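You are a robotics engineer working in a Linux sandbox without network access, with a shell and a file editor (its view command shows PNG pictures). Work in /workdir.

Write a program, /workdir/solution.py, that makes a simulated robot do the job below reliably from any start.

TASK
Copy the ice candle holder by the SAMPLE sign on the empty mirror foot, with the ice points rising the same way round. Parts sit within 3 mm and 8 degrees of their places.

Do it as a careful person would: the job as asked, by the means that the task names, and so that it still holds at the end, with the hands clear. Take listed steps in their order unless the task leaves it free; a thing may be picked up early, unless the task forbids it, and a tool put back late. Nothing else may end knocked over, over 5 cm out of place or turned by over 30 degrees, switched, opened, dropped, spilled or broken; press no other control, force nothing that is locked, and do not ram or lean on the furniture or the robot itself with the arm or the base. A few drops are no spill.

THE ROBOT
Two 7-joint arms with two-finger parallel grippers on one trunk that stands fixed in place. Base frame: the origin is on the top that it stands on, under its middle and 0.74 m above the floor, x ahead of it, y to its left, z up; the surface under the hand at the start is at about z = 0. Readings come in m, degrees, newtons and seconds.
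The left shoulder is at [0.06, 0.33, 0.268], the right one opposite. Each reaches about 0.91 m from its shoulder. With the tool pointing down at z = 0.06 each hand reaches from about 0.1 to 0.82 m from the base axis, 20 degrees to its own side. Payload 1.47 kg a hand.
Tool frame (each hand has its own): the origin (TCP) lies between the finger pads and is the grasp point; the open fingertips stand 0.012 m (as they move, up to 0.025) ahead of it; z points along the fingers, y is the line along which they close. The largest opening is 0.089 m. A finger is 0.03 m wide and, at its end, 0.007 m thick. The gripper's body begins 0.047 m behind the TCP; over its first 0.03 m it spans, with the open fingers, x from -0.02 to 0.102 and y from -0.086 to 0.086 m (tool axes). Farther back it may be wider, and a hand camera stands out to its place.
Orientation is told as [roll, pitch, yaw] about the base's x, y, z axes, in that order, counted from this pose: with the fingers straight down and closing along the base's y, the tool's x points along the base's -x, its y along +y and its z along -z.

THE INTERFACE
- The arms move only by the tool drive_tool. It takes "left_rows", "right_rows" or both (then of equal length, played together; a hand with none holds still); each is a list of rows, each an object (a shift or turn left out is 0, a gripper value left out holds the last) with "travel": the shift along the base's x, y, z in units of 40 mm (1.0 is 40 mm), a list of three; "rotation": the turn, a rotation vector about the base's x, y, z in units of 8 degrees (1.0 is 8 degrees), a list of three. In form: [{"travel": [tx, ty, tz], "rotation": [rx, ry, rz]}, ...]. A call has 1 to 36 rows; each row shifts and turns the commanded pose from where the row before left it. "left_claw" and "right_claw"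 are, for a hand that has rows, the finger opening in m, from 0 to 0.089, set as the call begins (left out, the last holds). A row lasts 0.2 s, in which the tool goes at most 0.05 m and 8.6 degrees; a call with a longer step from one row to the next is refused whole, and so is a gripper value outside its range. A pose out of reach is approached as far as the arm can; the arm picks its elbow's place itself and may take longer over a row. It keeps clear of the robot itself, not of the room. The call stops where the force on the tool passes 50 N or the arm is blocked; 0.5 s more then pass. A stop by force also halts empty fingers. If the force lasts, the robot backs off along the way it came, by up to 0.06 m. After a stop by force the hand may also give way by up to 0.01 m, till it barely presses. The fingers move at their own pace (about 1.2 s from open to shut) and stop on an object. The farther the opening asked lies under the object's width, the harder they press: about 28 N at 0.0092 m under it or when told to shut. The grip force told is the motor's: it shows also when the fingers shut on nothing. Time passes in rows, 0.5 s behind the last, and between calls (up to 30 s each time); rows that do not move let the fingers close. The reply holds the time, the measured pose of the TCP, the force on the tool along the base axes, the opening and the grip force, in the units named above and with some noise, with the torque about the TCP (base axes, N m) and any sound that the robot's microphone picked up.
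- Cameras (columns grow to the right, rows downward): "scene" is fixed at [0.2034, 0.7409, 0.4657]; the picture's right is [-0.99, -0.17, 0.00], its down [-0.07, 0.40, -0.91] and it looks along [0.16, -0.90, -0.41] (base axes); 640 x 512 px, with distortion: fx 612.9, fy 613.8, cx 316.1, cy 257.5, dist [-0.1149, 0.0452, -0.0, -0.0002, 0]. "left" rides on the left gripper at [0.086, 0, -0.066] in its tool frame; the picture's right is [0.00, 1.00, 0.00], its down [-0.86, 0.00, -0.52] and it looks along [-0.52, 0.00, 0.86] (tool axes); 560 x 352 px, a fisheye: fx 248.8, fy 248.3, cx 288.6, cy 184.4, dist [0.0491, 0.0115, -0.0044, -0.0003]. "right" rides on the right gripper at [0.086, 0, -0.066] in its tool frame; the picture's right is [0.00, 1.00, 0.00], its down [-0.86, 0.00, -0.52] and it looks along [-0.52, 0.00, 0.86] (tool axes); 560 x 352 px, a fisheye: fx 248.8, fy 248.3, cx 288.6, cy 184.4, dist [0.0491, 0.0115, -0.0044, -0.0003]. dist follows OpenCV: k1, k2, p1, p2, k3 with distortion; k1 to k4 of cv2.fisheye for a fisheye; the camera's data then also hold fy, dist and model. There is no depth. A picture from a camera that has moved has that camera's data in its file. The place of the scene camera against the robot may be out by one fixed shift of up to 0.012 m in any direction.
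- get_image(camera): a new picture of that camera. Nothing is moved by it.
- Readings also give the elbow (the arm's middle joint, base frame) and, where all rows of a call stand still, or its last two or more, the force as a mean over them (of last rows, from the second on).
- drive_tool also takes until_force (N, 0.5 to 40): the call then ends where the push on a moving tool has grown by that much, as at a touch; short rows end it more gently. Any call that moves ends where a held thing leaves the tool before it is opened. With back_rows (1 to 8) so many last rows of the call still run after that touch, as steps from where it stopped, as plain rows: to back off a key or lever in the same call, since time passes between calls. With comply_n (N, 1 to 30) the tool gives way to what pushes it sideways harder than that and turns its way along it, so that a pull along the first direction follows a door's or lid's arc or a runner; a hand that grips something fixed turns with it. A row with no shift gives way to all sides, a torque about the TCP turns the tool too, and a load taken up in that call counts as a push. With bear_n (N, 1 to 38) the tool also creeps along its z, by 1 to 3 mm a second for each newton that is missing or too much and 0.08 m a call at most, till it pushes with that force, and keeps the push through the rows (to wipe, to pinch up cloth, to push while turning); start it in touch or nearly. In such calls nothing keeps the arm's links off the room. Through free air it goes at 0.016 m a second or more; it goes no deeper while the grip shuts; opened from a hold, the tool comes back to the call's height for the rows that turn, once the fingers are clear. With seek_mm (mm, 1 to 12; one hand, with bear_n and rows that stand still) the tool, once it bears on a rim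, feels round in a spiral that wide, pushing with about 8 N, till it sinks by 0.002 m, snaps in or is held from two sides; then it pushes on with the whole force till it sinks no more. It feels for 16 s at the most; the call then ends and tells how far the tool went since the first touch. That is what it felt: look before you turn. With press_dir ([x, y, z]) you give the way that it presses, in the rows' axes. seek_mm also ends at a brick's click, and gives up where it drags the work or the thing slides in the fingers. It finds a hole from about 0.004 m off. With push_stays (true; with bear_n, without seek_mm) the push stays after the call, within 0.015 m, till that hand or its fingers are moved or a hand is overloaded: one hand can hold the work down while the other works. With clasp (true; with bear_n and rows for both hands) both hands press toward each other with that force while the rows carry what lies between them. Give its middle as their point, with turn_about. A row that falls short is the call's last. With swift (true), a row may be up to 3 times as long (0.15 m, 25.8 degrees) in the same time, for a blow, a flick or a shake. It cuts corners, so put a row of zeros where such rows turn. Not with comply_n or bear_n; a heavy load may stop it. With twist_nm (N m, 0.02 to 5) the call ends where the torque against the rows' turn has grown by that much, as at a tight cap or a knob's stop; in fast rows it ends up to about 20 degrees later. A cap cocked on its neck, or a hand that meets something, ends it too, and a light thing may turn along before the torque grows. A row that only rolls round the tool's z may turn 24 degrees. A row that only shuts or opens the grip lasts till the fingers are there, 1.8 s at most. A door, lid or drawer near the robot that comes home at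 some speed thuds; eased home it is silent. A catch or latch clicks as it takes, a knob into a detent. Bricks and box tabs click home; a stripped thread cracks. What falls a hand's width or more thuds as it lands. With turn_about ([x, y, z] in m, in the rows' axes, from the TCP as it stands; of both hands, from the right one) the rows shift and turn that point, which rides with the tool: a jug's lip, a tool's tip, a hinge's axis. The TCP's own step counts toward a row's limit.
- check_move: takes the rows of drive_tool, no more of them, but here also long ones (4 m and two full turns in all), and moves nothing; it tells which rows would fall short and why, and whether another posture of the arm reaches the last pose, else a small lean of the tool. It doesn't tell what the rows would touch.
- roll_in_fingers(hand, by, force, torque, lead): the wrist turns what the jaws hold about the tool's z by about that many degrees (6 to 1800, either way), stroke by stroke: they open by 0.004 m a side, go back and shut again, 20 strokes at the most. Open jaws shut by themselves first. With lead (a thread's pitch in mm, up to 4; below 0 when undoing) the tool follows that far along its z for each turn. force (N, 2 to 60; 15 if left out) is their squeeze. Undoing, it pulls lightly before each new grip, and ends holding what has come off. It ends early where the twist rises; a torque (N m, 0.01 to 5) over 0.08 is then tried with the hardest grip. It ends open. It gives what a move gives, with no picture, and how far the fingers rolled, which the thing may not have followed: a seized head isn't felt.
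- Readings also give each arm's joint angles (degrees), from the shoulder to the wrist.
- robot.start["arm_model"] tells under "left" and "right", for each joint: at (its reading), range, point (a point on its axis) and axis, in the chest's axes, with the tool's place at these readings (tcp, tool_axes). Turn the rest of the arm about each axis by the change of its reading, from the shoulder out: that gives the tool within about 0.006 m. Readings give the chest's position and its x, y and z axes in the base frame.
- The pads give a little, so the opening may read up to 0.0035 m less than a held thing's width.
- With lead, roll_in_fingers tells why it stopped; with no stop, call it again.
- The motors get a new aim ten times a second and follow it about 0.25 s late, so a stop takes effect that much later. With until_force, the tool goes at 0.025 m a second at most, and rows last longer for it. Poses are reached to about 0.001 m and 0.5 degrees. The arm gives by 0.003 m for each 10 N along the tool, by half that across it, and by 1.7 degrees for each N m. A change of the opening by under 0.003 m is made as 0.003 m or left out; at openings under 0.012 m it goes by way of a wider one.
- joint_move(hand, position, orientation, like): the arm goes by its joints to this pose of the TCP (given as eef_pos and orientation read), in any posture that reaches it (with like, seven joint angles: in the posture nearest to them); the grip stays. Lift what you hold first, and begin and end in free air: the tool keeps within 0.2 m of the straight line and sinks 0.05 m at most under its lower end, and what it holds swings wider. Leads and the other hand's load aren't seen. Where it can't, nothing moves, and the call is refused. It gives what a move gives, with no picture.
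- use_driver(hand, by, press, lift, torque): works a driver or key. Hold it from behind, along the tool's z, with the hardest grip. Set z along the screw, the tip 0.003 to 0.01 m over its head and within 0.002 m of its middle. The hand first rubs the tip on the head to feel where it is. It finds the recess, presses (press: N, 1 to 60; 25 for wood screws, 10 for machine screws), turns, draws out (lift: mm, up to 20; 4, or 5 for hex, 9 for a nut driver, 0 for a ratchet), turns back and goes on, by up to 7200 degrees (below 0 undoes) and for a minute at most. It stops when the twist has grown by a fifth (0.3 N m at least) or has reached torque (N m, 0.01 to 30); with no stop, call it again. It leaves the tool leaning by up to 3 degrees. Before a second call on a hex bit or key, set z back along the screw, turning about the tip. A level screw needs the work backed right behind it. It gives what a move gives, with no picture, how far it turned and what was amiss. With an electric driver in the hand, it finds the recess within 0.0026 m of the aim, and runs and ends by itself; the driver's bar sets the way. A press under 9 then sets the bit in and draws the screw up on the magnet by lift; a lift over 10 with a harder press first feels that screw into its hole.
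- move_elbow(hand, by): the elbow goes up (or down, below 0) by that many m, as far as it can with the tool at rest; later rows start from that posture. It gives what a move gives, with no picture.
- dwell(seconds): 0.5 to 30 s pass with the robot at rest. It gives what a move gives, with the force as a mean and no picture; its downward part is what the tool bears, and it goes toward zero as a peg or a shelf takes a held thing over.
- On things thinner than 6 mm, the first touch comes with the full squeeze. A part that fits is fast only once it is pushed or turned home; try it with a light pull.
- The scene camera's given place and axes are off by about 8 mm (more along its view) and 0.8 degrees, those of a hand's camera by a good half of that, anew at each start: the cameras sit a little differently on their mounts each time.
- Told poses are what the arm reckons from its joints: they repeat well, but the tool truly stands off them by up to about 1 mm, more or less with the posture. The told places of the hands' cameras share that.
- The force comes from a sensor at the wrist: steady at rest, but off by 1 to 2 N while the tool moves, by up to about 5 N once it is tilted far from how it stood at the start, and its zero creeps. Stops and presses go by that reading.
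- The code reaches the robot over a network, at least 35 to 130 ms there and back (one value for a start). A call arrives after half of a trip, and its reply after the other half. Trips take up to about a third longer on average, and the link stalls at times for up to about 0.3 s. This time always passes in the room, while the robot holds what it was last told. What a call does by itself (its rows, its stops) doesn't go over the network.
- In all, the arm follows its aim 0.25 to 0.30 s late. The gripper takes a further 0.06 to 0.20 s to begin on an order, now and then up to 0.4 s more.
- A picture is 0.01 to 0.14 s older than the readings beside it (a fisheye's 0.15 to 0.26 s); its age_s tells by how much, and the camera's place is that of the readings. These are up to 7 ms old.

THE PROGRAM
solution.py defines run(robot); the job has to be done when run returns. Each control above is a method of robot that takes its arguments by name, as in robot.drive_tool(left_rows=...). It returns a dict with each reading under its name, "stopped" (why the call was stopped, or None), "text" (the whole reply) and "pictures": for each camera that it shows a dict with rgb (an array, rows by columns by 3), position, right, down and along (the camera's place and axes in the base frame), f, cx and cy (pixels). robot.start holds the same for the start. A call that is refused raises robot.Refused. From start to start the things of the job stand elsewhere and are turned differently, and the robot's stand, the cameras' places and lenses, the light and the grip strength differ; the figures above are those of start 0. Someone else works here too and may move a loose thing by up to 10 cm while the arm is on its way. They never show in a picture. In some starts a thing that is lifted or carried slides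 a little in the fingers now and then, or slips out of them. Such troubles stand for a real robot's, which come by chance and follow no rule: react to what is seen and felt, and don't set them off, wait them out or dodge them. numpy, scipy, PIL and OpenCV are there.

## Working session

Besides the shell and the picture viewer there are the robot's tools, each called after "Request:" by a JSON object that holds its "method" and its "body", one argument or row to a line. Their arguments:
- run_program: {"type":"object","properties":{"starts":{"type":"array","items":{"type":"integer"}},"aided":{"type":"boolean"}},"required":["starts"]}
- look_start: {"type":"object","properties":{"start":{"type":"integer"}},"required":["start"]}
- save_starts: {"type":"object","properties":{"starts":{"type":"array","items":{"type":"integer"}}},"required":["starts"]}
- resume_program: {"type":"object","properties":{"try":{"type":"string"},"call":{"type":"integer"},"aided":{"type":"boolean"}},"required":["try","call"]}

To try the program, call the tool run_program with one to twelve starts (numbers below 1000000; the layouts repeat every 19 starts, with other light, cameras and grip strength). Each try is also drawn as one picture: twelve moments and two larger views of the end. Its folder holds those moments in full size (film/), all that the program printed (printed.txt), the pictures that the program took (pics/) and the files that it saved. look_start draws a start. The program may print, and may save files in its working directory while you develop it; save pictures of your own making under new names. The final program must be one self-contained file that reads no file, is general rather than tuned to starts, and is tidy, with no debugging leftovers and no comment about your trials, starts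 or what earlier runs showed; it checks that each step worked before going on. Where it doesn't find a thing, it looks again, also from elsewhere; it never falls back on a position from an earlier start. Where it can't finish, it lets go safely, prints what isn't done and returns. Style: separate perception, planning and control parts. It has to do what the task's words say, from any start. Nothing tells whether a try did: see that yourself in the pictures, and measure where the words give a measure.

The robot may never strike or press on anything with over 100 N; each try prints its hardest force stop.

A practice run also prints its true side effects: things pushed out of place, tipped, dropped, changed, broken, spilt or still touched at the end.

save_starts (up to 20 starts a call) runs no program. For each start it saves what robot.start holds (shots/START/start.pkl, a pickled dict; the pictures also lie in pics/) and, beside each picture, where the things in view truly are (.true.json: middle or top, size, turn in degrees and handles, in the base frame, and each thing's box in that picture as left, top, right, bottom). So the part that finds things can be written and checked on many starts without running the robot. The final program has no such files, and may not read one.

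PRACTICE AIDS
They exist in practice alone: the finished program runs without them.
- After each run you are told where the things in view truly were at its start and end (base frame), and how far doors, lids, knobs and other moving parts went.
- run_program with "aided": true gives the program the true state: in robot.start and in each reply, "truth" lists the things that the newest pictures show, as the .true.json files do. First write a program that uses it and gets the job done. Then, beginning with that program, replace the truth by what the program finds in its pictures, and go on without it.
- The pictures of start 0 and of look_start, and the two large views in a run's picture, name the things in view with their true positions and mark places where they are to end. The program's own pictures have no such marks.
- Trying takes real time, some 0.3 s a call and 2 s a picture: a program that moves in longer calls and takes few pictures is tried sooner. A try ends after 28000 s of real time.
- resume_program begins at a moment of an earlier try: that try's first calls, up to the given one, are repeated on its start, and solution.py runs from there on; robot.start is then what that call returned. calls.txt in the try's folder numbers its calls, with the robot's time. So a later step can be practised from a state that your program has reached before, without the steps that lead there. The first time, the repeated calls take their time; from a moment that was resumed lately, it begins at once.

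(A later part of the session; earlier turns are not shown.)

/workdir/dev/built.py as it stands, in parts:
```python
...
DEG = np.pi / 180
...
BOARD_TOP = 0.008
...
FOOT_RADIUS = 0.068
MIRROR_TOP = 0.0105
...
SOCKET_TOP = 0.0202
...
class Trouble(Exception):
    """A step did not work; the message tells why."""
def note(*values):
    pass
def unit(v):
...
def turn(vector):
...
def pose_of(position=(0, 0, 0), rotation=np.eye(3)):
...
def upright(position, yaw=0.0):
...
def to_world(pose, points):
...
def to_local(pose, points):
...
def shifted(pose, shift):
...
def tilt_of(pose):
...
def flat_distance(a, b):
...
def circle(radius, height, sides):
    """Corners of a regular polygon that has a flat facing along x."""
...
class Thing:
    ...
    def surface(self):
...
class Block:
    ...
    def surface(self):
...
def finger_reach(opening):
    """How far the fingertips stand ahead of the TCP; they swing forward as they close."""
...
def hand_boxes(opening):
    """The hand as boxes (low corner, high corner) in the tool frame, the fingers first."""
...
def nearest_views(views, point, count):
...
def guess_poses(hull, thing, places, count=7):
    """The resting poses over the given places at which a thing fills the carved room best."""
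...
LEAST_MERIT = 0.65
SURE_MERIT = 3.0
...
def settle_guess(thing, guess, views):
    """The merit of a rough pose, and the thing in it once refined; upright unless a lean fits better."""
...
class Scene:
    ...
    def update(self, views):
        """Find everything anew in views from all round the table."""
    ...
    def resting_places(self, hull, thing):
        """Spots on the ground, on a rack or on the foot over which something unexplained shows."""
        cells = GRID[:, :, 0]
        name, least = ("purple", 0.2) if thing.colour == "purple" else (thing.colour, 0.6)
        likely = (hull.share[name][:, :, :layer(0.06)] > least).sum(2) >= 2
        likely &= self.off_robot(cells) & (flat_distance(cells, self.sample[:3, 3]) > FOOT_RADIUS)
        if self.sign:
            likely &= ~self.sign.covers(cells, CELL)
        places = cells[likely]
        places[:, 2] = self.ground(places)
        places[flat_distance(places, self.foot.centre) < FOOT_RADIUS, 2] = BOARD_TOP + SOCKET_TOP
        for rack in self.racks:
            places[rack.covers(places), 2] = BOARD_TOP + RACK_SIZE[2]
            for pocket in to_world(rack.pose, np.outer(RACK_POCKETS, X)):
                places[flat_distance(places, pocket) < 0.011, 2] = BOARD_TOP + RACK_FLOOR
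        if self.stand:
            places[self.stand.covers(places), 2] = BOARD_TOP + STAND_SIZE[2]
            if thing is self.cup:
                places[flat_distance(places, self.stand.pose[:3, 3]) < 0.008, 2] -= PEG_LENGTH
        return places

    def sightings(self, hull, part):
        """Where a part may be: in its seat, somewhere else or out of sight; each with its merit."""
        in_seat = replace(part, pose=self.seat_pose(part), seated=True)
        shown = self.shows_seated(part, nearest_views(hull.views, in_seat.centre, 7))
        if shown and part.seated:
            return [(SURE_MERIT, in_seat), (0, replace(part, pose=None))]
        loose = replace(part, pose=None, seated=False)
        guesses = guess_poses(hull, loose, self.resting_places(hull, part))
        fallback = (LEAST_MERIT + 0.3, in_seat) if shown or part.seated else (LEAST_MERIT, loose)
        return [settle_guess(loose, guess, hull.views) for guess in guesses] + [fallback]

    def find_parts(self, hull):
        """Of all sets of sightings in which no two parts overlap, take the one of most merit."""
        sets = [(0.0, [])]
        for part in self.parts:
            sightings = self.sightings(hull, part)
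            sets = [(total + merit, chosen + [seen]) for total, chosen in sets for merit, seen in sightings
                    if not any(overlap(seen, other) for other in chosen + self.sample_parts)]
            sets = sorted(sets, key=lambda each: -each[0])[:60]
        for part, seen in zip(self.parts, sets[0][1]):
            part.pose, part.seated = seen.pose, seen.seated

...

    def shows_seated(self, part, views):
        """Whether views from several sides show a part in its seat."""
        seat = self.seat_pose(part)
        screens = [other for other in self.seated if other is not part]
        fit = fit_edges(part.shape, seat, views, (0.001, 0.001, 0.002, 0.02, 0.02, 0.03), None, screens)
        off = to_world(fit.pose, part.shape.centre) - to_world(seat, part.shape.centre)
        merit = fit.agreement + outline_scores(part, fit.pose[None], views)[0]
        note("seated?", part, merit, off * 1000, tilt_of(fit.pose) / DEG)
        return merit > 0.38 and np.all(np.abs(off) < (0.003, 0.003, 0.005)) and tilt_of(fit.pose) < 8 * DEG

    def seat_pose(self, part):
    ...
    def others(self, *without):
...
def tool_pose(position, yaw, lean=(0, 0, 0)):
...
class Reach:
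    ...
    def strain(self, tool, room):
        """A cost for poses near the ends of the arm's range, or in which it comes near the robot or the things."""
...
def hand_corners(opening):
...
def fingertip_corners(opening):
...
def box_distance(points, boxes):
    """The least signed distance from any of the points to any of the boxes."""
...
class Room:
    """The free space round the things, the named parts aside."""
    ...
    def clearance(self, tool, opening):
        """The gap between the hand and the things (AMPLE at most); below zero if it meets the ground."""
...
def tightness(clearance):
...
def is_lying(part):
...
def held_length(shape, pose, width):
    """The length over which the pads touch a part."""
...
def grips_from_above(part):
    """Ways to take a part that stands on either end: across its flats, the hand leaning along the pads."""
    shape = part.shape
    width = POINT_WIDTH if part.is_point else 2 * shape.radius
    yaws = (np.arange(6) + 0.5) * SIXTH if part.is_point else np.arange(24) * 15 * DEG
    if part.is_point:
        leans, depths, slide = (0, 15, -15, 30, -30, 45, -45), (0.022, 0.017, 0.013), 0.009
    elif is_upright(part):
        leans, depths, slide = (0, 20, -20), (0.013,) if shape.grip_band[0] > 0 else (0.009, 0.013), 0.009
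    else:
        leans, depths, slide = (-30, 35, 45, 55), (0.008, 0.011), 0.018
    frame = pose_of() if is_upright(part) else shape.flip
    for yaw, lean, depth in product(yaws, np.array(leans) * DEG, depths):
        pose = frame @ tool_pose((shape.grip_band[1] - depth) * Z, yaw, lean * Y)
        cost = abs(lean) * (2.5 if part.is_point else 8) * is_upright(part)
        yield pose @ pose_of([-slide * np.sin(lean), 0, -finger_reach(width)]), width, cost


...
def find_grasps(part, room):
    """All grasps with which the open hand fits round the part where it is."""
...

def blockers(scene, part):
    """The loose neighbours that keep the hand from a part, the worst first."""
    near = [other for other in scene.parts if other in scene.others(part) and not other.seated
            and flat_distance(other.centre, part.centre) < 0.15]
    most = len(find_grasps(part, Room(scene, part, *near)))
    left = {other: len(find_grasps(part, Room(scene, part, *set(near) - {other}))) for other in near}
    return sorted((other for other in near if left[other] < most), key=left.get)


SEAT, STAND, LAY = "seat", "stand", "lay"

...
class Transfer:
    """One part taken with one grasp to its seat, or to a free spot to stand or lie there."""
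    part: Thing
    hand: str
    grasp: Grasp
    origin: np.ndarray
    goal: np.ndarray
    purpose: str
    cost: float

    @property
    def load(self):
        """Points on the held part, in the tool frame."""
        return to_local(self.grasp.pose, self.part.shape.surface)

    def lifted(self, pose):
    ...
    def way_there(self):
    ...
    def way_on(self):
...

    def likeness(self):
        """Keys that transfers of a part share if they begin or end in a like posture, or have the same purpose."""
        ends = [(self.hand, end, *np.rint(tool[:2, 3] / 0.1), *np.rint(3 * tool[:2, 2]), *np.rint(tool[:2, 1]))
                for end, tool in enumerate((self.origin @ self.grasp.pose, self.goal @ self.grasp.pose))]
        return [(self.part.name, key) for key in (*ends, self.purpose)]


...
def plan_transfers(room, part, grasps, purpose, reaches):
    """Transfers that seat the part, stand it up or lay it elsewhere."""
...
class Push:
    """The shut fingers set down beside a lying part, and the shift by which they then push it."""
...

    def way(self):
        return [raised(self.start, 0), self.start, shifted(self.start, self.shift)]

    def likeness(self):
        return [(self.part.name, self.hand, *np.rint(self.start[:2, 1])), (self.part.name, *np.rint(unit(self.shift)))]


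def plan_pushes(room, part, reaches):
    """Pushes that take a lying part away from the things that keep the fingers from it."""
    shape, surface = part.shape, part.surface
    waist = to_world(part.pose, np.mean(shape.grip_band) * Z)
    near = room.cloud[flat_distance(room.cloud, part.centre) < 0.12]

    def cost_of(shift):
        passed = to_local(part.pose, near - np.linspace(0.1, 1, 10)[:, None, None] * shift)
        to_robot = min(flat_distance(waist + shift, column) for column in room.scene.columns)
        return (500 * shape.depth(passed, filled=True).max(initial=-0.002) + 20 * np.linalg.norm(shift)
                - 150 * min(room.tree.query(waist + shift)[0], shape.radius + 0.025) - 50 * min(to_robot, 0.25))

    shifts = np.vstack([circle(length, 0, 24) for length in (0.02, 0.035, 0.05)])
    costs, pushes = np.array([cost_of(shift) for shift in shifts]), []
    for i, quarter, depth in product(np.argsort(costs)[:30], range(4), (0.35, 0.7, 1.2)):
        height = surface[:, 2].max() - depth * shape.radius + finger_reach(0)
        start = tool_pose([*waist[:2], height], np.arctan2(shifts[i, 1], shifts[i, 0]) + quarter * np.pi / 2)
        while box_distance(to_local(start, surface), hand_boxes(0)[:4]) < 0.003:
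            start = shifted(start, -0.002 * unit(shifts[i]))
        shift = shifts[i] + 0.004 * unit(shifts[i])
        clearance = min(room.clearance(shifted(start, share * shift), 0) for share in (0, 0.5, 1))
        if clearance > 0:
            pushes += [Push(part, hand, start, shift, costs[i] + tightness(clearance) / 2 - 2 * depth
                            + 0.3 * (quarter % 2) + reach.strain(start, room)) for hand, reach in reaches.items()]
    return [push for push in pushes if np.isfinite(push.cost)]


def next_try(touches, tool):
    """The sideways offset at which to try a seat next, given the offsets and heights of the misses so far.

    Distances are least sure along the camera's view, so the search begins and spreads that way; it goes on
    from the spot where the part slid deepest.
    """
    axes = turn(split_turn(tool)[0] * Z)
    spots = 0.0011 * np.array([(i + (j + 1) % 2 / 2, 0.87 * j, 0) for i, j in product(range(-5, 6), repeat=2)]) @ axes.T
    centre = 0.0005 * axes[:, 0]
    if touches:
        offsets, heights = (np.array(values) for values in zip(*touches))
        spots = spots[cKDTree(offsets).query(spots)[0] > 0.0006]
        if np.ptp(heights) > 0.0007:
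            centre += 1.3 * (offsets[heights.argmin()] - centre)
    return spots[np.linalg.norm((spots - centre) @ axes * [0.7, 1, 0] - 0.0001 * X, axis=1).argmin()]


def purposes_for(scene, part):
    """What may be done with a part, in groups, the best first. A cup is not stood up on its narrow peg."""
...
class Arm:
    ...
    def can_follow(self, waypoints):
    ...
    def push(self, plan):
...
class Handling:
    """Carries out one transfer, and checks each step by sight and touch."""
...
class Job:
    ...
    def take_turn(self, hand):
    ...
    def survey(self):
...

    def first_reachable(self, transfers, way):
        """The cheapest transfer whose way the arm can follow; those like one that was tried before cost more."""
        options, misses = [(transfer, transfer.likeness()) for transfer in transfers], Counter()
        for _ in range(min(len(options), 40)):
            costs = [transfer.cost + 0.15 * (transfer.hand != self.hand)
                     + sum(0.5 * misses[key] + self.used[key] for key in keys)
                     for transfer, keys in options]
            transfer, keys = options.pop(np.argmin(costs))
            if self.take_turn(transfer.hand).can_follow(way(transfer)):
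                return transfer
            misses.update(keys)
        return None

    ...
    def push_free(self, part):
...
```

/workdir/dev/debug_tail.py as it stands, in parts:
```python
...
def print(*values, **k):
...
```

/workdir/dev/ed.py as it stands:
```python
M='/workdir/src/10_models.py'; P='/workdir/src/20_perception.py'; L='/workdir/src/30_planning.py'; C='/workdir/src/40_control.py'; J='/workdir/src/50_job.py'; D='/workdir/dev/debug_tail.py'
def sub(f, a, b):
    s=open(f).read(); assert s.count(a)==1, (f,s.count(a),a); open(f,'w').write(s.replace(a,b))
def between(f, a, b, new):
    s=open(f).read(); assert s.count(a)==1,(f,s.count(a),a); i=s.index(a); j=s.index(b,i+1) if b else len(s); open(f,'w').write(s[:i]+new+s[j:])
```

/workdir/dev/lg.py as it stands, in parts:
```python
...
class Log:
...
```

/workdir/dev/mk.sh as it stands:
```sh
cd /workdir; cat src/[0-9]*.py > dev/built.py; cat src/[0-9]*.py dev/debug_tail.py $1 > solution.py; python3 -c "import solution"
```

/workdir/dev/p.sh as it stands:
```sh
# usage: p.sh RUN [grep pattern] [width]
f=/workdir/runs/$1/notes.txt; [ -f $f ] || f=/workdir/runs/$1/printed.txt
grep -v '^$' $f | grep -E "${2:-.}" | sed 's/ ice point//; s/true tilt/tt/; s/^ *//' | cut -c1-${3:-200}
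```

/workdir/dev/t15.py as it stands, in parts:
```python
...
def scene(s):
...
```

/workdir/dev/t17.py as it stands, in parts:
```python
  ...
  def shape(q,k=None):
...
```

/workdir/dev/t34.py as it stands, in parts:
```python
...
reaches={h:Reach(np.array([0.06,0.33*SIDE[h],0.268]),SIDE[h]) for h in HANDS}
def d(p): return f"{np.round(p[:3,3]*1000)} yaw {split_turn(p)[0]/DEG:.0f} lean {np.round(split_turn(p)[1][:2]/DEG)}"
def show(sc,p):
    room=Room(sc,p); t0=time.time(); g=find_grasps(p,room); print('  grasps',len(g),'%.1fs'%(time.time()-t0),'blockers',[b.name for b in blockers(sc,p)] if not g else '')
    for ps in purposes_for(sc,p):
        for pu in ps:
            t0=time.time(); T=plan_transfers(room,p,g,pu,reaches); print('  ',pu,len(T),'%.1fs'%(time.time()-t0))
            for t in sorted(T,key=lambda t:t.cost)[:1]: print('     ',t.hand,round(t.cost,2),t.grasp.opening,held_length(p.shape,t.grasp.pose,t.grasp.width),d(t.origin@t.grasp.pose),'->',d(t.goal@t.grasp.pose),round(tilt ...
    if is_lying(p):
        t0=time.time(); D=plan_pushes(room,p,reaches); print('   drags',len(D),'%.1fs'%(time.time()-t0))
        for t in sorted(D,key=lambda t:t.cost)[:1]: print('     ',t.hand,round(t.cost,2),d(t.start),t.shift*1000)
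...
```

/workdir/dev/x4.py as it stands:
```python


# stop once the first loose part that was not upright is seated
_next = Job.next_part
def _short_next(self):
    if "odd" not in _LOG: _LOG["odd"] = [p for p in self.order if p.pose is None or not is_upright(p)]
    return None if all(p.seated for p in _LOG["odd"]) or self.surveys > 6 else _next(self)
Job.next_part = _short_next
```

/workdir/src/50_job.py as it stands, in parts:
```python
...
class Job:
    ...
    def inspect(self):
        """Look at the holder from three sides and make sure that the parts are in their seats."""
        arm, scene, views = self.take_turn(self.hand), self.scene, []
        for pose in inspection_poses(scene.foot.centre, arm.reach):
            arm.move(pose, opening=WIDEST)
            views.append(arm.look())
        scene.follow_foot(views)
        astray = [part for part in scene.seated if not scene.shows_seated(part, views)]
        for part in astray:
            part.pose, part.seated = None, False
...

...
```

```bash
cd /workdir/dev; sh p.sh 015_start45 'TROUBLE|PRINT|pushed|plan |found (54|candle)|SOUND|aside|check' 220 | head -24; echo; sh p.sh 016_start51 'TROUBLE|pushed|plan |found (78|candle)|SOUND|aside|check|grip|close' 220 | head -70
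```

```text
916 v13 found 54 mm tea at [335.4 -99.7 19.6] tilt 90.2 | err [-0.64 0.30 1.6] tt 90
916 v13 found candle cu at [308.2 -37.1 25.3] tilt 72.3 | err [0.24 0.85 1.3] tt 71
916 v13 plan 54 mm teal ['stand', 'lay'] 0 None
916 v13 PRINT Setback: neither hand can take the 54 mm teal.
995 v27 found 54 mm tea at [335.4 -99.8 19.5] tilt 90.1 | err [-0.61 0.16 1.5] tt 90
995 v27 found candle cu at [308.4 -36.6 25.2] tilt 68.5 | err [0.41 1.4 1.2] tt 71
995 v27 plan 54 mm teal ['stand', 'lay'] 0 None
995 v27 PRINT Setback: neither hand can take the 54 mm teal.
1068 v41 found 54 mm tea at [335.4 -99.9 18.7] tilt 90.1 | err [-0.58 0.15 0.66] tt 90
1068 v41 found candle cu at [308.1 -36.2 23.0] tilt 67.6 | err [0.10 1.8 -1.0] tt 71
1068 v41 plan 54 mm teal ['stand', 'lay'] 0 None
1068 v41 PRINT Setback: neither hand can take the 54 mm teal.
1143 v55 found 54 mm tea at [335.5 -99.9 19.9] tilt 89.9 | err [-0.49 0.15 1.9] tt 90
1143 v55 found candle cu at [308.5 -37.3 24.7] tilt 72.2 | err [0.46 0.70 0.68] tt 71
1143 v55 plan 54 mm teal ['stand', 'lay'] 0 None
1143 v55 PRINT Setback: neither hand can take the 54 mm teal.
1221 v69 found 54 mm tea at [335.3 -99.8 19.4] tilt 90.4 | err [-0.65 0.20 1.4] tt 90
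1221 v69 found candle cu at [308.0 -35.8 22.1] tilt 67.5 | err [-0.01 2.2 -1.9] tt 71
1221 v69 plan 54 mm teal ['stand', 'lay'] 0 None
1221 v69 PRINT Setback: neither hand can take the 54 mm teal.
1294 v83 found 54 mm tea at [335.3 -99.8 18.8] tilt 90.4 | err [-0.67 0.24 0.83] tt 90
1294 v83 found candle cu at [307.9 -36.2 22.4] tilt 67.5 | err [-0.11 1.8 -1.6] tt 71
1294 v83 plan 54 mm teal ['stand', 'lay'] 0 None
1294 v83 PRINT Setback: neither hand can take the 54 mm teal.

411 v13 found 78 mm tea at [404.1 -8.8 67.2] tilt 0.0 | err [0.08 0.16 9.2] tt 0 yawerr -0
411 v13 found candle cu at [242.1 -2.5 38.7] tilt 180.0 | err [0.06 -0.53 -0.30] tt 180
425 v13 plan 54 mm teal seat 616 left seat cost 0.67 open 0.038 len 0.022 pick [362.6 63.0 73.2] yaw 179 lean [-0.00 0.00] place [362.8 63.2 63.5] yaw -180 lean [0.00 0.00]
428 v14 close 0.9579 0.4093 54 mm tea at [365.1 59.6 55.1] tilt 0.0 | err [2.1 -3.4 9.1] tt 0 yawerr 6 up [0.00 0.00 1.00]
431 v15 close 0.5542 0.2724 54 mm tea at [363.3 62.2 55.1] tilt 0.0 | err [0.32 -0.84 9.1] tt 0 yawerr 5 up [0.00 0.00 1.00]
438 v15 grip 0.02 0.02 [-0.39 -0.45 0.06] [-0.10 0.40 0.40]
502 v22 plan 78 mm teal seat 1028 left seat cost 0.83 open 0.038 len 0.022 pick [404.1 -8.8 97.2] yaw 59 lean [-0.00 0.00] place [404.8 -9.2 87.5] yaw 60 lean [-0.00 0.00]
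507 v23 close 0.8569 0.3093 78 mm tea at [405.6 -13.8 67.2] tilt 0.0 | err [1.6 -4.8 9.2] tt 0 yawerr -25 up [-0.00 -0.00 1.00]
510 v24 close 0.4256 0.2762 78 mm tea at [405.0 -12.8 67.2] tilt 0.0 | err [1.0 -3.8 9.2] tt 0 yawerr 4 up [0.00 -0.00 1.00]
518 v24 grip 0.0216 0.02 [0.33 0.91 -0.58] [-1.0 1.8 0.30]
525 v24 grip 0.0228 0.02 [0.86 0.49 -0.30] [0.00 0.30 0.40]
533 v24 grip 0.0205 0.02 [0.43 0.41 0.10] [0.10 0.60 0.50]
551 v27 TROUBLE the 78 mm teal slipped out of the fingers
598 v41 found 78 mm tea at [386.9 14.6 36.1] tilt 102.2 | err [-0.09 -0.43 1.1] tt 103
598 v41 found candle cu at [242.0 -2.5 38.8] tilt 180.0 | err [-0.04 -0.54 -0.21] tt 180
598 v41 plan 78 mm teal lay 3126 right lay cost 6.06 open 0.041 len 0.022 pick [396.3 -15.6 62.3] yaw -65 lean [8.8 -2.3] place [469.8 -71.5 37.3] yaw -120 lean [0.00 10.0]
622 v42 close 0.8951 0.7362 78 mm tea at [387.0 15.2 34.9] tilt 101.9 | err [-0.01 0.25 -0.12] tt 103 up [-0.97 -0.14 -0.21]
626 v43 close 0.837 0.6867 78 mm tea at [386.9 15.2 34.7] tilt 103.2 | err [-0.13 0.22 -0.30] tt 103 up [-0.61 0.76 -0.23]
632 v43 grip 0.0232 0.02309 [-0.29 -0.04 -0.12] [-0.20 0.20 1.2]
644 v45 TROUBLE the 78 mm teal slipped out of the fingers
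693 v59 found 78 mm tea at [487.8 -44.5 18.9] tilt 90.3 | err [-0.18 0.47 0.91] tt 90
693 v59 found candle cu at [242.1 -2.6 38.8] tilt 180.0 | err [0.14 -0.56 -0.19] tt 180
693 v59 plan 78 mm teal stand 7060 left stand cost 4.14 open 0.041 len 0.019 pick [498.2 -26.8 39.5] yaw -120 lean [-0.56 -30.3] place [482.1 -14.3 67.5] yaw -150 lean [0.00 60.0]
718 v60 close 0.9438 0.654 78 mm tea at [487.2 -43.8 19.1] tilt 89.3 | err [-0.78 1.2 1.1] tt 90 up [-0.99 0.11 0.01]
722 v61 close 0.795 0.5525 78 mm tea at [488.1 -44.5 18.7] tilt 89.8 | err [0.07 0.48 0.70] tt 90 up [-1.00 -0.01 0.00]
729 v61 grip 0.0232 0.02309 [-0.28 -0.11 0.75] [0.00 -0.20 0.60]
732 v61 SOUND heard: thud
734 v61 TROUBLE the 78 mm teal slipped out of the fingers
785 v75 found 78 mm tea at [546.6 9.6 16.2] tilt 99.6 | err [-0.36 0.57 1.2] tt 99
785 v75 found candle cu at [242.1 -2.5 38.7] tilt 180.0 | err [0.13 -0.50 -0.32] tt 180
785 v75 plan 78 mm teal lay 4478 right lay cost 5.65 open 0.041 len 0.030 pick [540.7 -2.4 37.1] yaw -131 lean [-8.8 0.31] place [491.8 -6.1 36.7] yaw -120 lean [0.00 10.0]
814 v76 close 0.9977 0.7255 78 mm tea at [546.4 9.9 16.2] tilt 98.7 | err [-0.62 0.93 1.2] tt 99 up [-0.97 0.19 -0.15]
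818 v77 close 0.973 0.6589 78 mm tea at [546.5 9.6 15.2] tilt 99.1 | err [-0.51 0.61 0.22] tt 99 up [-0.97 0.19 -0.16]
824 v77 grip 0.0232 0.02309 [0.39 -0.28 0.34] [-0.20 -0.20 0.90]
861 v81 check area
861 v81 plan 78 mm teal stand 5616 right stand cost 4.80 open 0.041 len 0.026 pick [495.8 0.67 38.1] yaw -120 lean [0.00 -20.0] place [500.0 -276.1 38.5] yaw -90 lean [-0.00 70.0]
865 v82 close 0.937 0.6275 78 mm tea at [499.3 9.2 18.6] tilt 89.6 | err [-0.66 1.2 0.62] tt 90 up [-1.00 0.09 0.01]
868 v83 close 0.8451 0.5473 78 mm tea at [499.9 8.7 18.0] tilt 89.8 | err [-0.11 0.66 0.03] tt 90 up [-1.00 0.01 0.00]
875 v83 grip 0.0232 0.02309 [0.33 0.10 -0.41] [-0.30 0.00 0.90]
897 v87 plan 78 mm teal seat 1014 right seat cost 1.31 open 0.038 len 0.022 pick [500.0 -256.0 77.0] yaw 180 lean [0.00 0.00] place [404.5 -8.7 87.5] yaw -180 lean [0.00 0.00]
902 v88 close 0.9437 0.6992 78 mm tea at [500.1 -255.1 47.0] tilt 0.0 | err [0.08 -0.15 0.02] tt 0 yawerr -0 up [-0.00 -0.00 1.0]
904 v89 close 0.9249 0.6846 78 mm tea at [500.1 -255.0 47.2] tilt 0.0 | err [0.13 0.04 0.16] tt 0 yawerr -0 up [0.00 -0.00 1.00]
912 v89 grip 0.02 0.02 [-0.32 0.31 -0.06] [-0.10 0.40 0.70]
936 v93 plan candle cup ['seat', 'lay'] 0 None
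986 v107 found 78 mm tea at [404.5 -9.0 57.5] tilt 0.0 | err [0.46 -0.04 -0.50] tt 0 yawerr 0
986 v107 found candle cu at [242.2 -2.6 38.7] tilt 180.0 | err [0.19 -0.60 -0.33] tt 180
986 v107 plan candle cup ['seat', 'lay'] 0 None
1044 v121 found 78 mm tea at [404.2 -8.8 57.5] tilt 0.0 | err [0.24 0.24 -0.50] tt 0 yawerr 0
1044 v121 found candle cu at [241.9 -2.5 38.9] tilt 180.0 | err [-0.07 -0.53 -0.13] tt 180
1044 v121 plan candle cup ['seat', 'lay'] 0 None
1106 v135 found 78 mm tea at [404.4 -8.9 57.5] tilt 0.0 | err [0.41 0.15 -0.50] tt 0 yawerr 0
1106 v135 found candle cu at [242.0 -2.5 38.8] tilt 180.0 | err [0.02 -0.46 -0.25] tt 180
```

```bash
cd /workdir/dev && export OMP_NUM_THREADS=1 && cat > t37.py <<'E'
from t34 import *
L=Log('016_start51'); sc=L.scene(108); p=sc.cup; room=Room(sc,p); print(p.pose)
for k,(pose,w,c) in enumerate(grips_from_above(p)):
    if 40<=k<56:
        t=p.pose@pose; print(d(t),'len',held_length(p.shape,pose,w),'low %.1f'%(1000*to_world(t,hand_corners(w+0.018))[:16,2].min()),'body %.1f'%(1000*to_world(t,hand_corners(w+0.018))[80:,2].min()),'self %.1f'%(1000*box_distance(to_local(pose,p.shape.surface),hand_boxes(w)[6:])),room.clearance(t,w+0.018))
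show(sc,p)
E
python3 t37.py
```

```text
[[-1.   -0.09  0.    0.24]
 [-0.09  1.   -0.   -0.  ]
 [-0.   -0.   -1.    0.07]
 [ 0.    0.    0.    1.  ]]
[239. -22.  29.] yaw 80 lean [ -0. -30.] len 0.008 low 3.8 body 19.7 self 16.0 -1.0
[239. -22.  26.] yaw 80 lean [ -0. -30.] len 0.011 low 0.8 body 16.7 self 15.0 -1.0
[246.  19.  27.] yaw 80 lean [-0. 35.] len 0.008 low 1.1 body 52.6 self 19.3 -1.0
[246.  19.  24.] yaw 80 lean [-0. 35.] len 0.008 low -1.9 body 49.6 self 18.3 -1.0
[247.  22.  21.] yaw 80 lean [-0. 45.] len 0.003 low -4.5 body 33.0 self 25.0 -1.0
[247.  22.  18.] yaw 80 lean [-0. 45.] len 0.003 low -7.5 body 30.0 self 24.5 -1.0
[247.  24.  15.] yaw 80 lean [-0. 55.] len 0.0 low -9.8 body 10.3 self 30.7 -1.0
[247.  24.  12.] yaw 80 lean [-0. 55.] len 0.0 low -12.8 body 7.3 self 29.0 -1.0
[244. -22.  29.] yaw 95 lean [ -0. -30.] len 0.008 low 3.8 body 19.7 self 16.0 -1.0
[244. -22.  26.] yaw 95 lean [ -0. -30.] len 0.011 low 0.8 body 16.7 self 15.0 -1.0
[240.  19.  27.] yaw 95 lean [-0. 35.] len 0.008 low 1.1 body 52.6 self 19.3 -1.0
[240.  19.  24.] yaw 95 lean [-0. 35.] len 0.008 low -1.9 body 49.6 self 18.3 -1.0
[240.  23.  21.] yaw 95 lean [-0. 45.] len 0.003 low -4.5 body 33.0 self 25.1 -1.0
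[240.  23.  18.] yaw 95 lean [-0. 45.] len 0.003 low -7.5 body 30.0 self 24.6 -1.0
[240.  25.  15.] yaw 95 lean [-0. 55.] len 0.0 low -9.8 body 10.3 self 30.7 -1.0
[240.  25.  12.] yaw 95 lean [-0. 55.] len 0.0 low -12.8 body 7.3 self 29.0 -1.0
  grasps 0 0.1s blockers []
   seat 0 0.0s
   lay 0 0.0s
```

```bash
cd /workdir/dev && export OMP_NUM_THREADS=1 && cat > /tmp/e5.py <<'E'
from ed import *
sub(L,"(-30, 35, 45, 55), (0.008, 0.011), 0.018","(-20, -30, 35, 45, 55), (0.006, 0.008, 0.010), -0.018")
between(L,"    shifts = np.vstack([circle(length, 0, 24)","def next_try(",'''    shifts = np.vstack([circle(length, 0, 24) for length in (0.02, 0.035, 0.05)])
    costs, pushes = np.array([cost_of(shift) for shift in shifts]), []
    for i, quarter, lean, depth in product(np.argsort(costs)[:30], range(4), (0, 25 * DEG), (0.3, 0.7, 1.2)):
        way, level = unit(shifts[i]), surface[:, 2].max() - depth * shape.radius
        heading = upright([*waist[:2], level], np.arctan2(way[1], way[0]))
        start = heading @ pose_of(rotation=turn(lean * Y)) @ tool_pose(finger_reach(0) * Z, quarter * np.pi / 2)
        start = shifted(start, (level - to_world(start, fingertip_corners(0))[:, 2].min()) * Z)
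        while box_distance(to_local(start, surface), hand_boxes(0)[:4]) < 0.003:
            start = shifted(start, -0.002 * way)
        shift = shifts[i] + 0.004 * way
        clearance = min(room.clearance(shifted(start, share * shift), 0) for share in (0, 0.5, 1))
        if clearance > -0.0005:
            cost = costs[i] + tightness(clearance) / 2 - 2 * depth + lean + 0.3 * (quarter % 2)
            pushes += [Push(part, hand, start, shift, cost + reach.strain(start, room))
                       for hand, reach in reaches.items()]
    return [push for push in pushes if np.isfinite(push.cost)]


''')
# seats in the survey
sub(P,'''        places[flat_distance(places, self.foot.centre) < FOOT_RADIUS, 2] = BOARD_TOP + SOCKET_TOP
''','''        places[flat_distance(places, self.foot.centre) < FOOT_RADIUS, 2] = BOARD_TOP + SOCKET_TOP
        for point in self.points:
            places[flat_distance(places, self.seat_pose(point)[:3, 3]) < 0.004, 2] = BOARD_TOP + MIRROR_TOP
''')
between(P,"        shown = self.shows_seated(part, nearest_views","    def find_parts",'''        merit = self.seat_merit(part, nearest_views(hull.views, in_seat.centre, 7))
        if merit and part.seated:
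            return [(SURE_MERIT, in_seat), (0, replace(part, pose=None))]
        loose = replace(part, pose=None, seated=False)
        guesses = guess_poses(hull, loose, self.resting_places(hull, part))
        fallback = (max(merit, LEAST_MERIT) + 0.3, in_seat) if merit or part.seated else (LEAST_MERIT, loose)
        return [settle_guess(loose, guess, hull.views) for guess in guesses] + [fallback]

''')
sub(P,'''    def shows_seated(self, part, views):
        """Whether views from several sides show a part in its seat."""''','''    def seat_merit(self, part, views):
        """How well views from several sides show a part in its seat; zero if they do not."""''')
sub(P,'''        return merit > 0.38 and np.all(np.abs(off) < (0.003, 0.003, 0.005)) and tilt_of(fit.pose) < 8 * DEG
''','''        in_place = np.all(np.abs(off) < (0.003, 0.003, 0.005)) and tilt_of(fit.pose) < 8 * DEG
        return merit if in_place and merit > 0.38 else 0.0
''')
sub(J,"scene.shows_seated(part, views)","scene.seat_merit(part, views)")
E
PYTHONPATH=. python3 /tmp/e5.py; python3 t37.py | tail -4; python3 t34.py 015_start45:13:1 015_start45:41:1 015_start45:41:6 013_start45:52:1  013_start48:36:1 | grep -v -E ' 0 0.0s'; sed -n 60,135p ../src/50_job.py
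```

```text
  grasps 243 1.8s blockers 
   seat 0 0.1s
   lay 2822 1.7s
      right 8.91 0.0636 0.01 [244.  -4.  36.] yaw 155 lean [  0. -20.] -> [ 476. -259.   37.] yaw 90 lean [-0. 60.] 100
015_start45:13:1 54 mm teal ice point [335.36 -99.7   19.55] [ 0.01 -1.   -0.  ]
  grasps 0 0.7s blockers []
   drags 0 7.9s
015_start45:41:1 54 mm teal ice point [335.42 -99.85  18.66] [ 0.01 -1.   -0.  ]
  grasps 0 0.7s blockers []
   drags 0 8.0s
015_start45:41:6 candle cup [308.1  -36.25  22.99] [ 0.39 -0.84  0.38]
  grasps 4 0.8s blockers 
   seat 12 0.1s
      right 10.02 0.0636 0.0135 [318. -58.  53.] yaw 115 lean [-0. 12.] -> [349.  33.  83.] yaw 144 lean [-0. 80.] 0
   lay 348 0.7s
      right 9.68 0.0636 0.0135 [318. -58.  53.] yaw -65 lean [  0. -12.] -> [ 392. -233.   52.] yaw -90 lean [ 0. -9.] 71
   drags 762 9.1s
      right -18.98 [345. -68.  64.] yaw -113 lean [0. 0.] [-49.89  20.66   0.  ]
013_start45:52:1 54 mm teal ice point [335.59 -99.93  18.51] [ 0.01 -1.   -0.02]
  grasps 0 0.6s blockers []
   drags 26 7.4s
      right -14.93 [323. -63.  50.] yaw -158 lean [0. 0.] [ 20.66 -49.89   0.  ]
013_start48:36:1 54 mm teal ice point [402.68 -60.06  18.67] [ 0.43  0.9  -0.01]
  grasps 0 1.0s blockers []
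   drags 802 6.9s
      right -19.09 [362. -70.  39.] yaw -172 lean [0. 0.] [53.54  7.05  0.  ]
            transfer = self.first_reachable(transfers, lambda each: each.way_there() + each.way_on())
            note("plan", part.name, transfer.purpose if transfer else purposes, len(transfers), transfer)
            if transfer:
                self.used.update(transfer.likeness())
                return transfer
        return None

    def choose(self, part):
        """A transfer that brings the part nearer to its seat, or else one that takes a neighbour away."""
        if transfer := self.transfer_for(part):
            return transfer
        for other in blockers(self.scene, part):
            if transfer := self.transfer_for(other, barred=SEAT):
                return transfer
        return None

    def push_free(self, part):
        pushes = plan_pushes(Room(self.scene, part), part, self.reaches) if is_lying(part) else []
        push = self.first_reachable(pushes, Push.way)
        if not push:
            raise Trouble(f"neither hand can take the {part.name}")
        self.used.update(push.likeness())
        self.arms[push.hand].push(push)
        self.survey()

    def put_aside(self, handling):
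        """Free the hand: set its load down on a free spot, or where it came from, or straight below."""
        arm, load, room = handling.arm, handling.load, Room(self.scene, handling.part)
        transfers = plan_transfers(room, load, [handling.grasp], STAND, {arm.hand: arm.reach})
        aside = self.first_reachable(transfers, Transfer.way_on)
        note("aside", aside)
        goals = [handling.transfer.origin, shifted(load.pose, -load.surface[:, 2].min() * Z)]
        for goal in [aside.goal, *goals] if aside else goals:
            with suppress(Trouble):
                handling.divert(goal)
                break
        handling.let_go()

    def advance(self, part):
        self.attempts[part] += 1
        if part.pose is None:
            raise Trouble(f"the {part.name} is not in sight")
        transfer = self.choose(part)
        if not transfer:
            self.push_free(part)
            return
        handling = Handling(self.arms[transfer.hand], self.scene, transfer)
        try:
            handling.perform()
        except Trouble as trouble:
            note("TROUBLE", str(trouble))
            if handling.holding:
                self.put_aside(handling)
            raise

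    def next_part(self):
        """The first part that is still to be seated; a point that has failed often waits for the others."""
        scene = self.scene
        waiting = [part for part in self.order if not part.seated and self.attempts[part] < MOST_ATTEMPTS
                   and (part is not scene.light or scene.cup.seated)]
        return min(waiting, key=lambda part: part.is_point and self.attempts[part] >= MOST_ATTEMPTS / 2, default=None)

    def inspect(self):
        """Look at the holder from three sides and make sure that the parts are in their seats."""
        arm, scene, views = self.take_turn(self.hand), self.scene, []
        for pose in inspection_poses(scene.foot.centre, arm.reach):
            arm.move(pose, opening=WIDEST)
            views.append(arm.look())
        scene.follow_foot(views)
        astray = [part for part in scene.seated if not scene.seat_merit(part, views)]
        for part in astray:
            part.pose, part.seated = None, False
        if astray:
            raise Trouble(f"the {astray[0].name} does not show in its seat")

    def build(self):
```

```bash
cd /workdir/dev && export OMP_NUM_THREADS=1 && cat > /tmp/e6.py <<'E'
from ed import *
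between(L,"def blockers(scene, part):","SEAT, STAND, LAY =",'''def blockers(scene, part, find_ways):
    """The loose neighbours that leave fewer ways to get at a part, the worst first."""
    near = [other for other in scene.parts if other in scene.others(part) and not other.seated
            and flat_distance(other.centre, part.centre) < 0.15]
    most = len(find_ways(part, Room(scene, part, *near)))
    left = {other: len(find_ways(part, Room(scene, part, *set(near) - {other}))) for other in near}
    return sorted((other for other in near if left[other] < most), key=left.get)


''')
sub(L,'''    part: Thing
    hand: str
    start: np.ndarray
    shift: np.ndarray
    cost: float
''','''    part: Thing
    start: np.ndarray
    shift: np.ndarray
    cost: float
    hand: str = None
''')
sub(L,'''def plan_pushes(room, part, reaches):
    """Pushes that take a lying part away from the things that keep the fingers from it."""
''','''def find_pushes(part, room):
    """Pushes that take a lying part away from the things that keep the fingers from it."""
    if not is_lying(part):
        return []
''')
sub(L,'''            pushes += [Push(part, hand, start, shift, cost + reach.strain(start, room))
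                       for hand, reach in reaches.items()]
    return [push for push in pushes if np.isfinite(push.cost)]
''','''            pushes.append(Push(part, start, shift, cost))
    return pushes


def plan_pushes(room, part, reaches):
    pushes = [replace(push, hand=hand, cost=push.cost + reach.strain(push.start, room))
              for push in find_pushes(part, room) for hand, reach in reaches.items()]
    return [push for push in pushes if np.isfinite(push.cost)]
''')
sub(L,'''    def likeness(self):
        """Keys that transfers''','''    def way(self):
        return self.way_there() + self.way_on()

    def likeness(self):
        """Keys that transfers''')
between(J,"    def first_reachable(","    def put_aside",'''    def first_reachable(self, plans, way):
        """The cheapest plan whose way the arm can follow; those like one that was tried before cost more."""
        options, misses = [(plan, plan.likeness()) for plan in plans], Counter()
        for _ in range(min(len(options), 40)):
            costs = [plan.cost + 0.15 * (plan.hand != self.hand)
                     + sum(0.5 * misses[key] + self.used[key] for key in keys) for plan, keys in options]
            plan, keys = options.pop(np.argmin(costs))
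            if self.take_turn(plan.hand).can_follow(way(plan)):
                self.used.update(keys)
                return plan
            misses.update(keys)
        return None

    def transfer_for(self, part, barred=None):
        room = Room(self.scene, part)
        grasps = find_grasps(part, room)
        for purposes in purposes_for(self.scene, part):
            transfers = [transfer for purpose in purposes if purpose != barred
                         for transfer in plan_transfers(room, part, grasps, purpose, self.reaches)]
            transfer = self.first_reachable(transfers, Transfer.way)
            note("plan", part.name, transfer.purpose if transfer else purposes, len(transfers), transfer)
            if transfer:
                return transfer
        return None

    def push_for(self, part):
        return self.first_reachable(plan_pushes(Room(self.scene, part), part, self.reaches), Push.way)

    def choose(self, part):
        """A transfer toward the part's seat, or else a push that frees it; a neighbour may have to go first."""
        for plan_for, find_ways in ((self.transfer_for, find_grasps), (self.push_for, find_pushes)):
            if plan := plan_for(part):
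                return plan
            for other in blockers(self.scene, part, find_ways):
                if plan := self.transfer_for(other, barred=SEAT):
                    return plan
        raise Trouble(f"neither hand can take the {part.name}")

''')
sub(J,'''        transfer = self.choose(part)
        if not transfer:
            self.push_free(part)
            return
        handling = Handling(self.arms[transfer.hand], self.scene, transfer)
''','''        plan = self.choose(part)
        if isinstance(plan, Push):
            self.arms[plan.hand].push(plan)
            self.survey()
            return
        handling = Handling(self.arms[plan.hand], self.scene, plan)
''')
sub('/workdir/dev/t34.py',"[b.name for b in blockers(sc,p)] if not g","([b.name for b in blockers(sc,p,find_grasps)],[b.name for b in blockers(sc,p,find_pushes)]) if not g")
E
PYTHONPATH=. python3 /tmp/e6.py; python3 t34.py 015_start45:13:1 | grep -v -E ' 0 0.0s'; python3 - <<'E'
from t34 import *
L=Log('015_start45')
for i in (14,42):
    sc=L.scene(i); sc.points[5].pose=None; p=sc.points[1]
    for t in sorted(plan_pushes(Room(sc,p),p,reaches),key=lambda t:t.cost)[:3]: print(t.hand,round(t.cost,2),d(t.start),t.shift*1000)
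E
python3 sv.py 016_start51:0 009_start10 ; sh mk.sh dev/x4.py
```

```text
015_start45:13:1 54 mm teal ice point [335.36 -99.7   19.55] [ 0.01 -1.   -0.  ]
  grasps 0 0.7s blockers ([], ['102 mm teal ice point', 'candle cup', '78 mm teal ice point', '90 mm clear ice point'])
   drags 0 7.8s
right -16.87 [308. -97.  51.] yaw -172 lean [0. 0.] [23.79  3.13  0.  ]
right -16.86 [308. -90.  51.] yaw 172 lean [0. 0.] [23.79 -3.13  0.  ]
right -16.79 [ 308. -105.   51.] yaw -158 lean [0. 0.] [22.17  9.18  0.  ]
right -16.5 [308. -98.  50.] yaw -172 lean [0. 0.] [23.79  3.13  0.  ]
right -16.5 [308. -90.  50.] yaw 172 lean [0. 0.] [23.79 -3.13  0.  ]
right -16.44 [ 308. -105.   50.] yaw -158 lean [0. 0.] [22.17  9.18  0.  ]
('016_start51', 13)  worst 0.7 blocks 4 15s
('009_start10', 13)  worst 1.0 blocks 4 16s
('009_start10', 45)  worst 1.3 blocks 4 11s
('009_start10', 88) 
   BAD candle cup [21.4 12.4  7. ] tilt 0 true 76
   BAD tea light [-20.6 -17.6  44. ] tilt 0 true 52 worst 44.0 blocks 4 9s
('009_start10', 102) 
   MISSING candle cup
   BAD tea light [-20.6 -17.7  44. ] tilt 0 true 52 worst 44.0 blocks 4 9s
('009_start10', 116) 
   MISSING candle cup
   BAD tea light [-20.8 -17.8  44. ] tilt 0 true 52 worst 44.0 blocks 4 9s
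('009_start10', 130) 
   MISSING candle cup
   BAD tea light [-20.5 -17.7  44. ] tilt 0 true 52 worst 44.0 blocks 4 8s
('009_start10', 144) 
   MISSING candle cup
   BAD tea light [-20.7 -17.7  44. ] tilt 0 true 52 worst 44.0 blocks 4 9s
('009_start10', 158) 
   MISSING candle cup
   BAD tea light [-20.6 -17.8  44. ] tilt 0 true 52 worst 44.0 blocks 4 8s
```

Request:
{"method": "resume_program", "body": {
  "try": "013_start45",
  "call": 453,
  "aided": true
}}

```text
start 45: the program ran to its end; ended at 1237 s after 189 calls; force stops 0; side effects: none; picture: runs/017_start45/film.png
truly, at the start (base frame, m): empty mirror foot middle [0.364, 0.022, 0.02], turned -90.0 degrees; stemmed candle cup middle [0.388, -0.271, 0.039], turned -115.0 degrees; purple tea light middle [0.478, -0.269, 0.028], turned 20.0 degrees; clear ice point middle [0.181, 0.173, 0.021], turned 47.0 degrees; teal ice point middle [0.245, 0.297, 0.035], turned 103.0 degrees; clear ice point middle [0.233, -0.167, 0.041], turned 46.0 degrees; teal ice point middle [0.25, 0.079, 0.047], turned 103.0 degrees; clear ice point middle [0.299, -0.223, 0.057], turned -90.0 degrees; teal ice point middle [0.299, -0.103, 0.063], turned -90.0 degrees; finished ice candle holder middle [0.454, 0.187, 0.064], turned -90.0 degrees; goblet stand middle [0.414, -0.113, 0.018], turned -90.0 degrees; sample sign middle [0.339, 0.217, 0.022], turned -90.0 degrees; right ice rack middle [0.299, -0.163, 0.016], turned -90.0 degrees; left ice rack middle [0.264, 0.187, 0.016], turned -90.0 degrees; blue project board middle [0.374, 0.022, 0.004], turned -90.0 degrees
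truly, at the end (base frame, m): empty mirror foot middle [0.364, 0.022, 0.02], turned -90.0 degrees; stemmed candle cup middle [0.364, 0.022, 0.05], turned -140.0 degrees; purple tea light middle [0.478, -0.269, 0.028], turned 20.0 degrees; clear ice point middle [0.322, 0.046, 0.04], turned 30.0 degrees; teal ice point middle [0.364, 0.07, 0.046], turned -91.0 degrees; clear ice point middle [0.405, 0.046, 0.052], turned 30.0 degrees; teal ice point middle [0.405, -0.002, 0.058], turned 90.0 degrees; clear ice point middle [0.299, -0.224, 0.057], turned -90.0 degrees; teal ice point middle [0.392, -0.207, 0.059], turned -91.0 degrees; red tape gun middle [0.162, 0.699, 0.029], turned 10.0 degrees; sample sign middle [0.339, 0.217, 0.022], turned -90.0 degrees; finished ice candle holder middle [0.454, 0.187, 0.064], turned -90.0 degrees
real 445 s, 56 pictures Not done. Not in place: 90 mm clear ice point, 102 mm teal ice point, tea light.
```

Request:
{"method": "resume_program", "body": {
  "try": "013_start51",
  "call": 212,
  "aided": true
}}

```text
start 51: the program ran to its end; ended at 719 s after 179 calls; force stops 0; side effects: none; picture: runs/018_start51/film.png
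truly, at the start (base frame, m): empty mirror foot middle [0.363, 0.015, 0.02], turned -90.0 degrees; stemmed candle cup middle [0.481, -0.158, 0.039], turned 121.0 degrees; purple tea light middle [0.392, -0.233, 0.028], turned 170.0 degrees; clear ice point middle [0.225, 0.137, 0.029], turned 162.0 degrees; teal ice point middle [0.177, 0.226, 0.027], turned -11.0 degrees; clear ice point middle [0.249, -0.157, 0.041], turned 141.0 degrees; teal ice point middle [0.215, 0.032, 0.047], turned -7.0 degrees; clear ice point middle [0.298, -0.23, 0.057], turned -90.0 degrees; teal ice point middle [0.298, -0.11, 0.063], turned -90.0 degrees; finished ice candle holder middle [0.453, 0.18, 0.064], turned -90.0 degrees; goblet stand middle [0.413, -0.12, 0.018], turned -90.0 degrees; right ice rack middle [0.298, -0.17, 0.016], turned -90.0 degrees; sample sign middle [0.338, 0.21, 0.022], turned -90.0 degrees; left ice rack middle [0.263, 0.18, 0.016], turned -90.0 degrees; blue project board middle [0.373, 0.015, 0.004], turned -90.0 degrees
truly, at the end (base frame, m): empty mirror foot middle [0.363, 0.015, 0.02], turned -90.0 degrees; stemmed candle cup middle [0.363, 0.015, 0.05], turned -104.0 degrees; purple tea light middle [0.392, -0.233, 0.028], turned 170.0 degrees; clear ice point middle [0.322, 0.039, 0.04], turned 150.0 degrees; teal ice point middle [0.363, 0.063, 0.046], turned 30.0 degrees; clear ice point middle [0.405, 0.039, 0.052], turned 150.0 degrees; teal ice point middle [0.404, -0.009, 0.058], turned 29.0 degrees; clear ice point middle [0.298, -0.23, 0.057], turned -90.0 degrees; teal ice point middle [0.298, -0.11, 0.063], turned -90.0 degrees; red tape gun middle [0.162, 0.699, 0.029], turned 10.0 degrees; sample sign middle [0.338, 0.21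, 0.022], turned -90.0 degrees; finished ice candle holder middle [0.453, 0.18, 0.064], turned -90.0 degrees
real 407 s, 61 pictures Setback: the candle cup is no longer where it was. | Setback: there is no room for the fingers at the candle cup. | Not done. Not in place: 90 mm clear ice point, 102 mm teal ice point, tea light.
```

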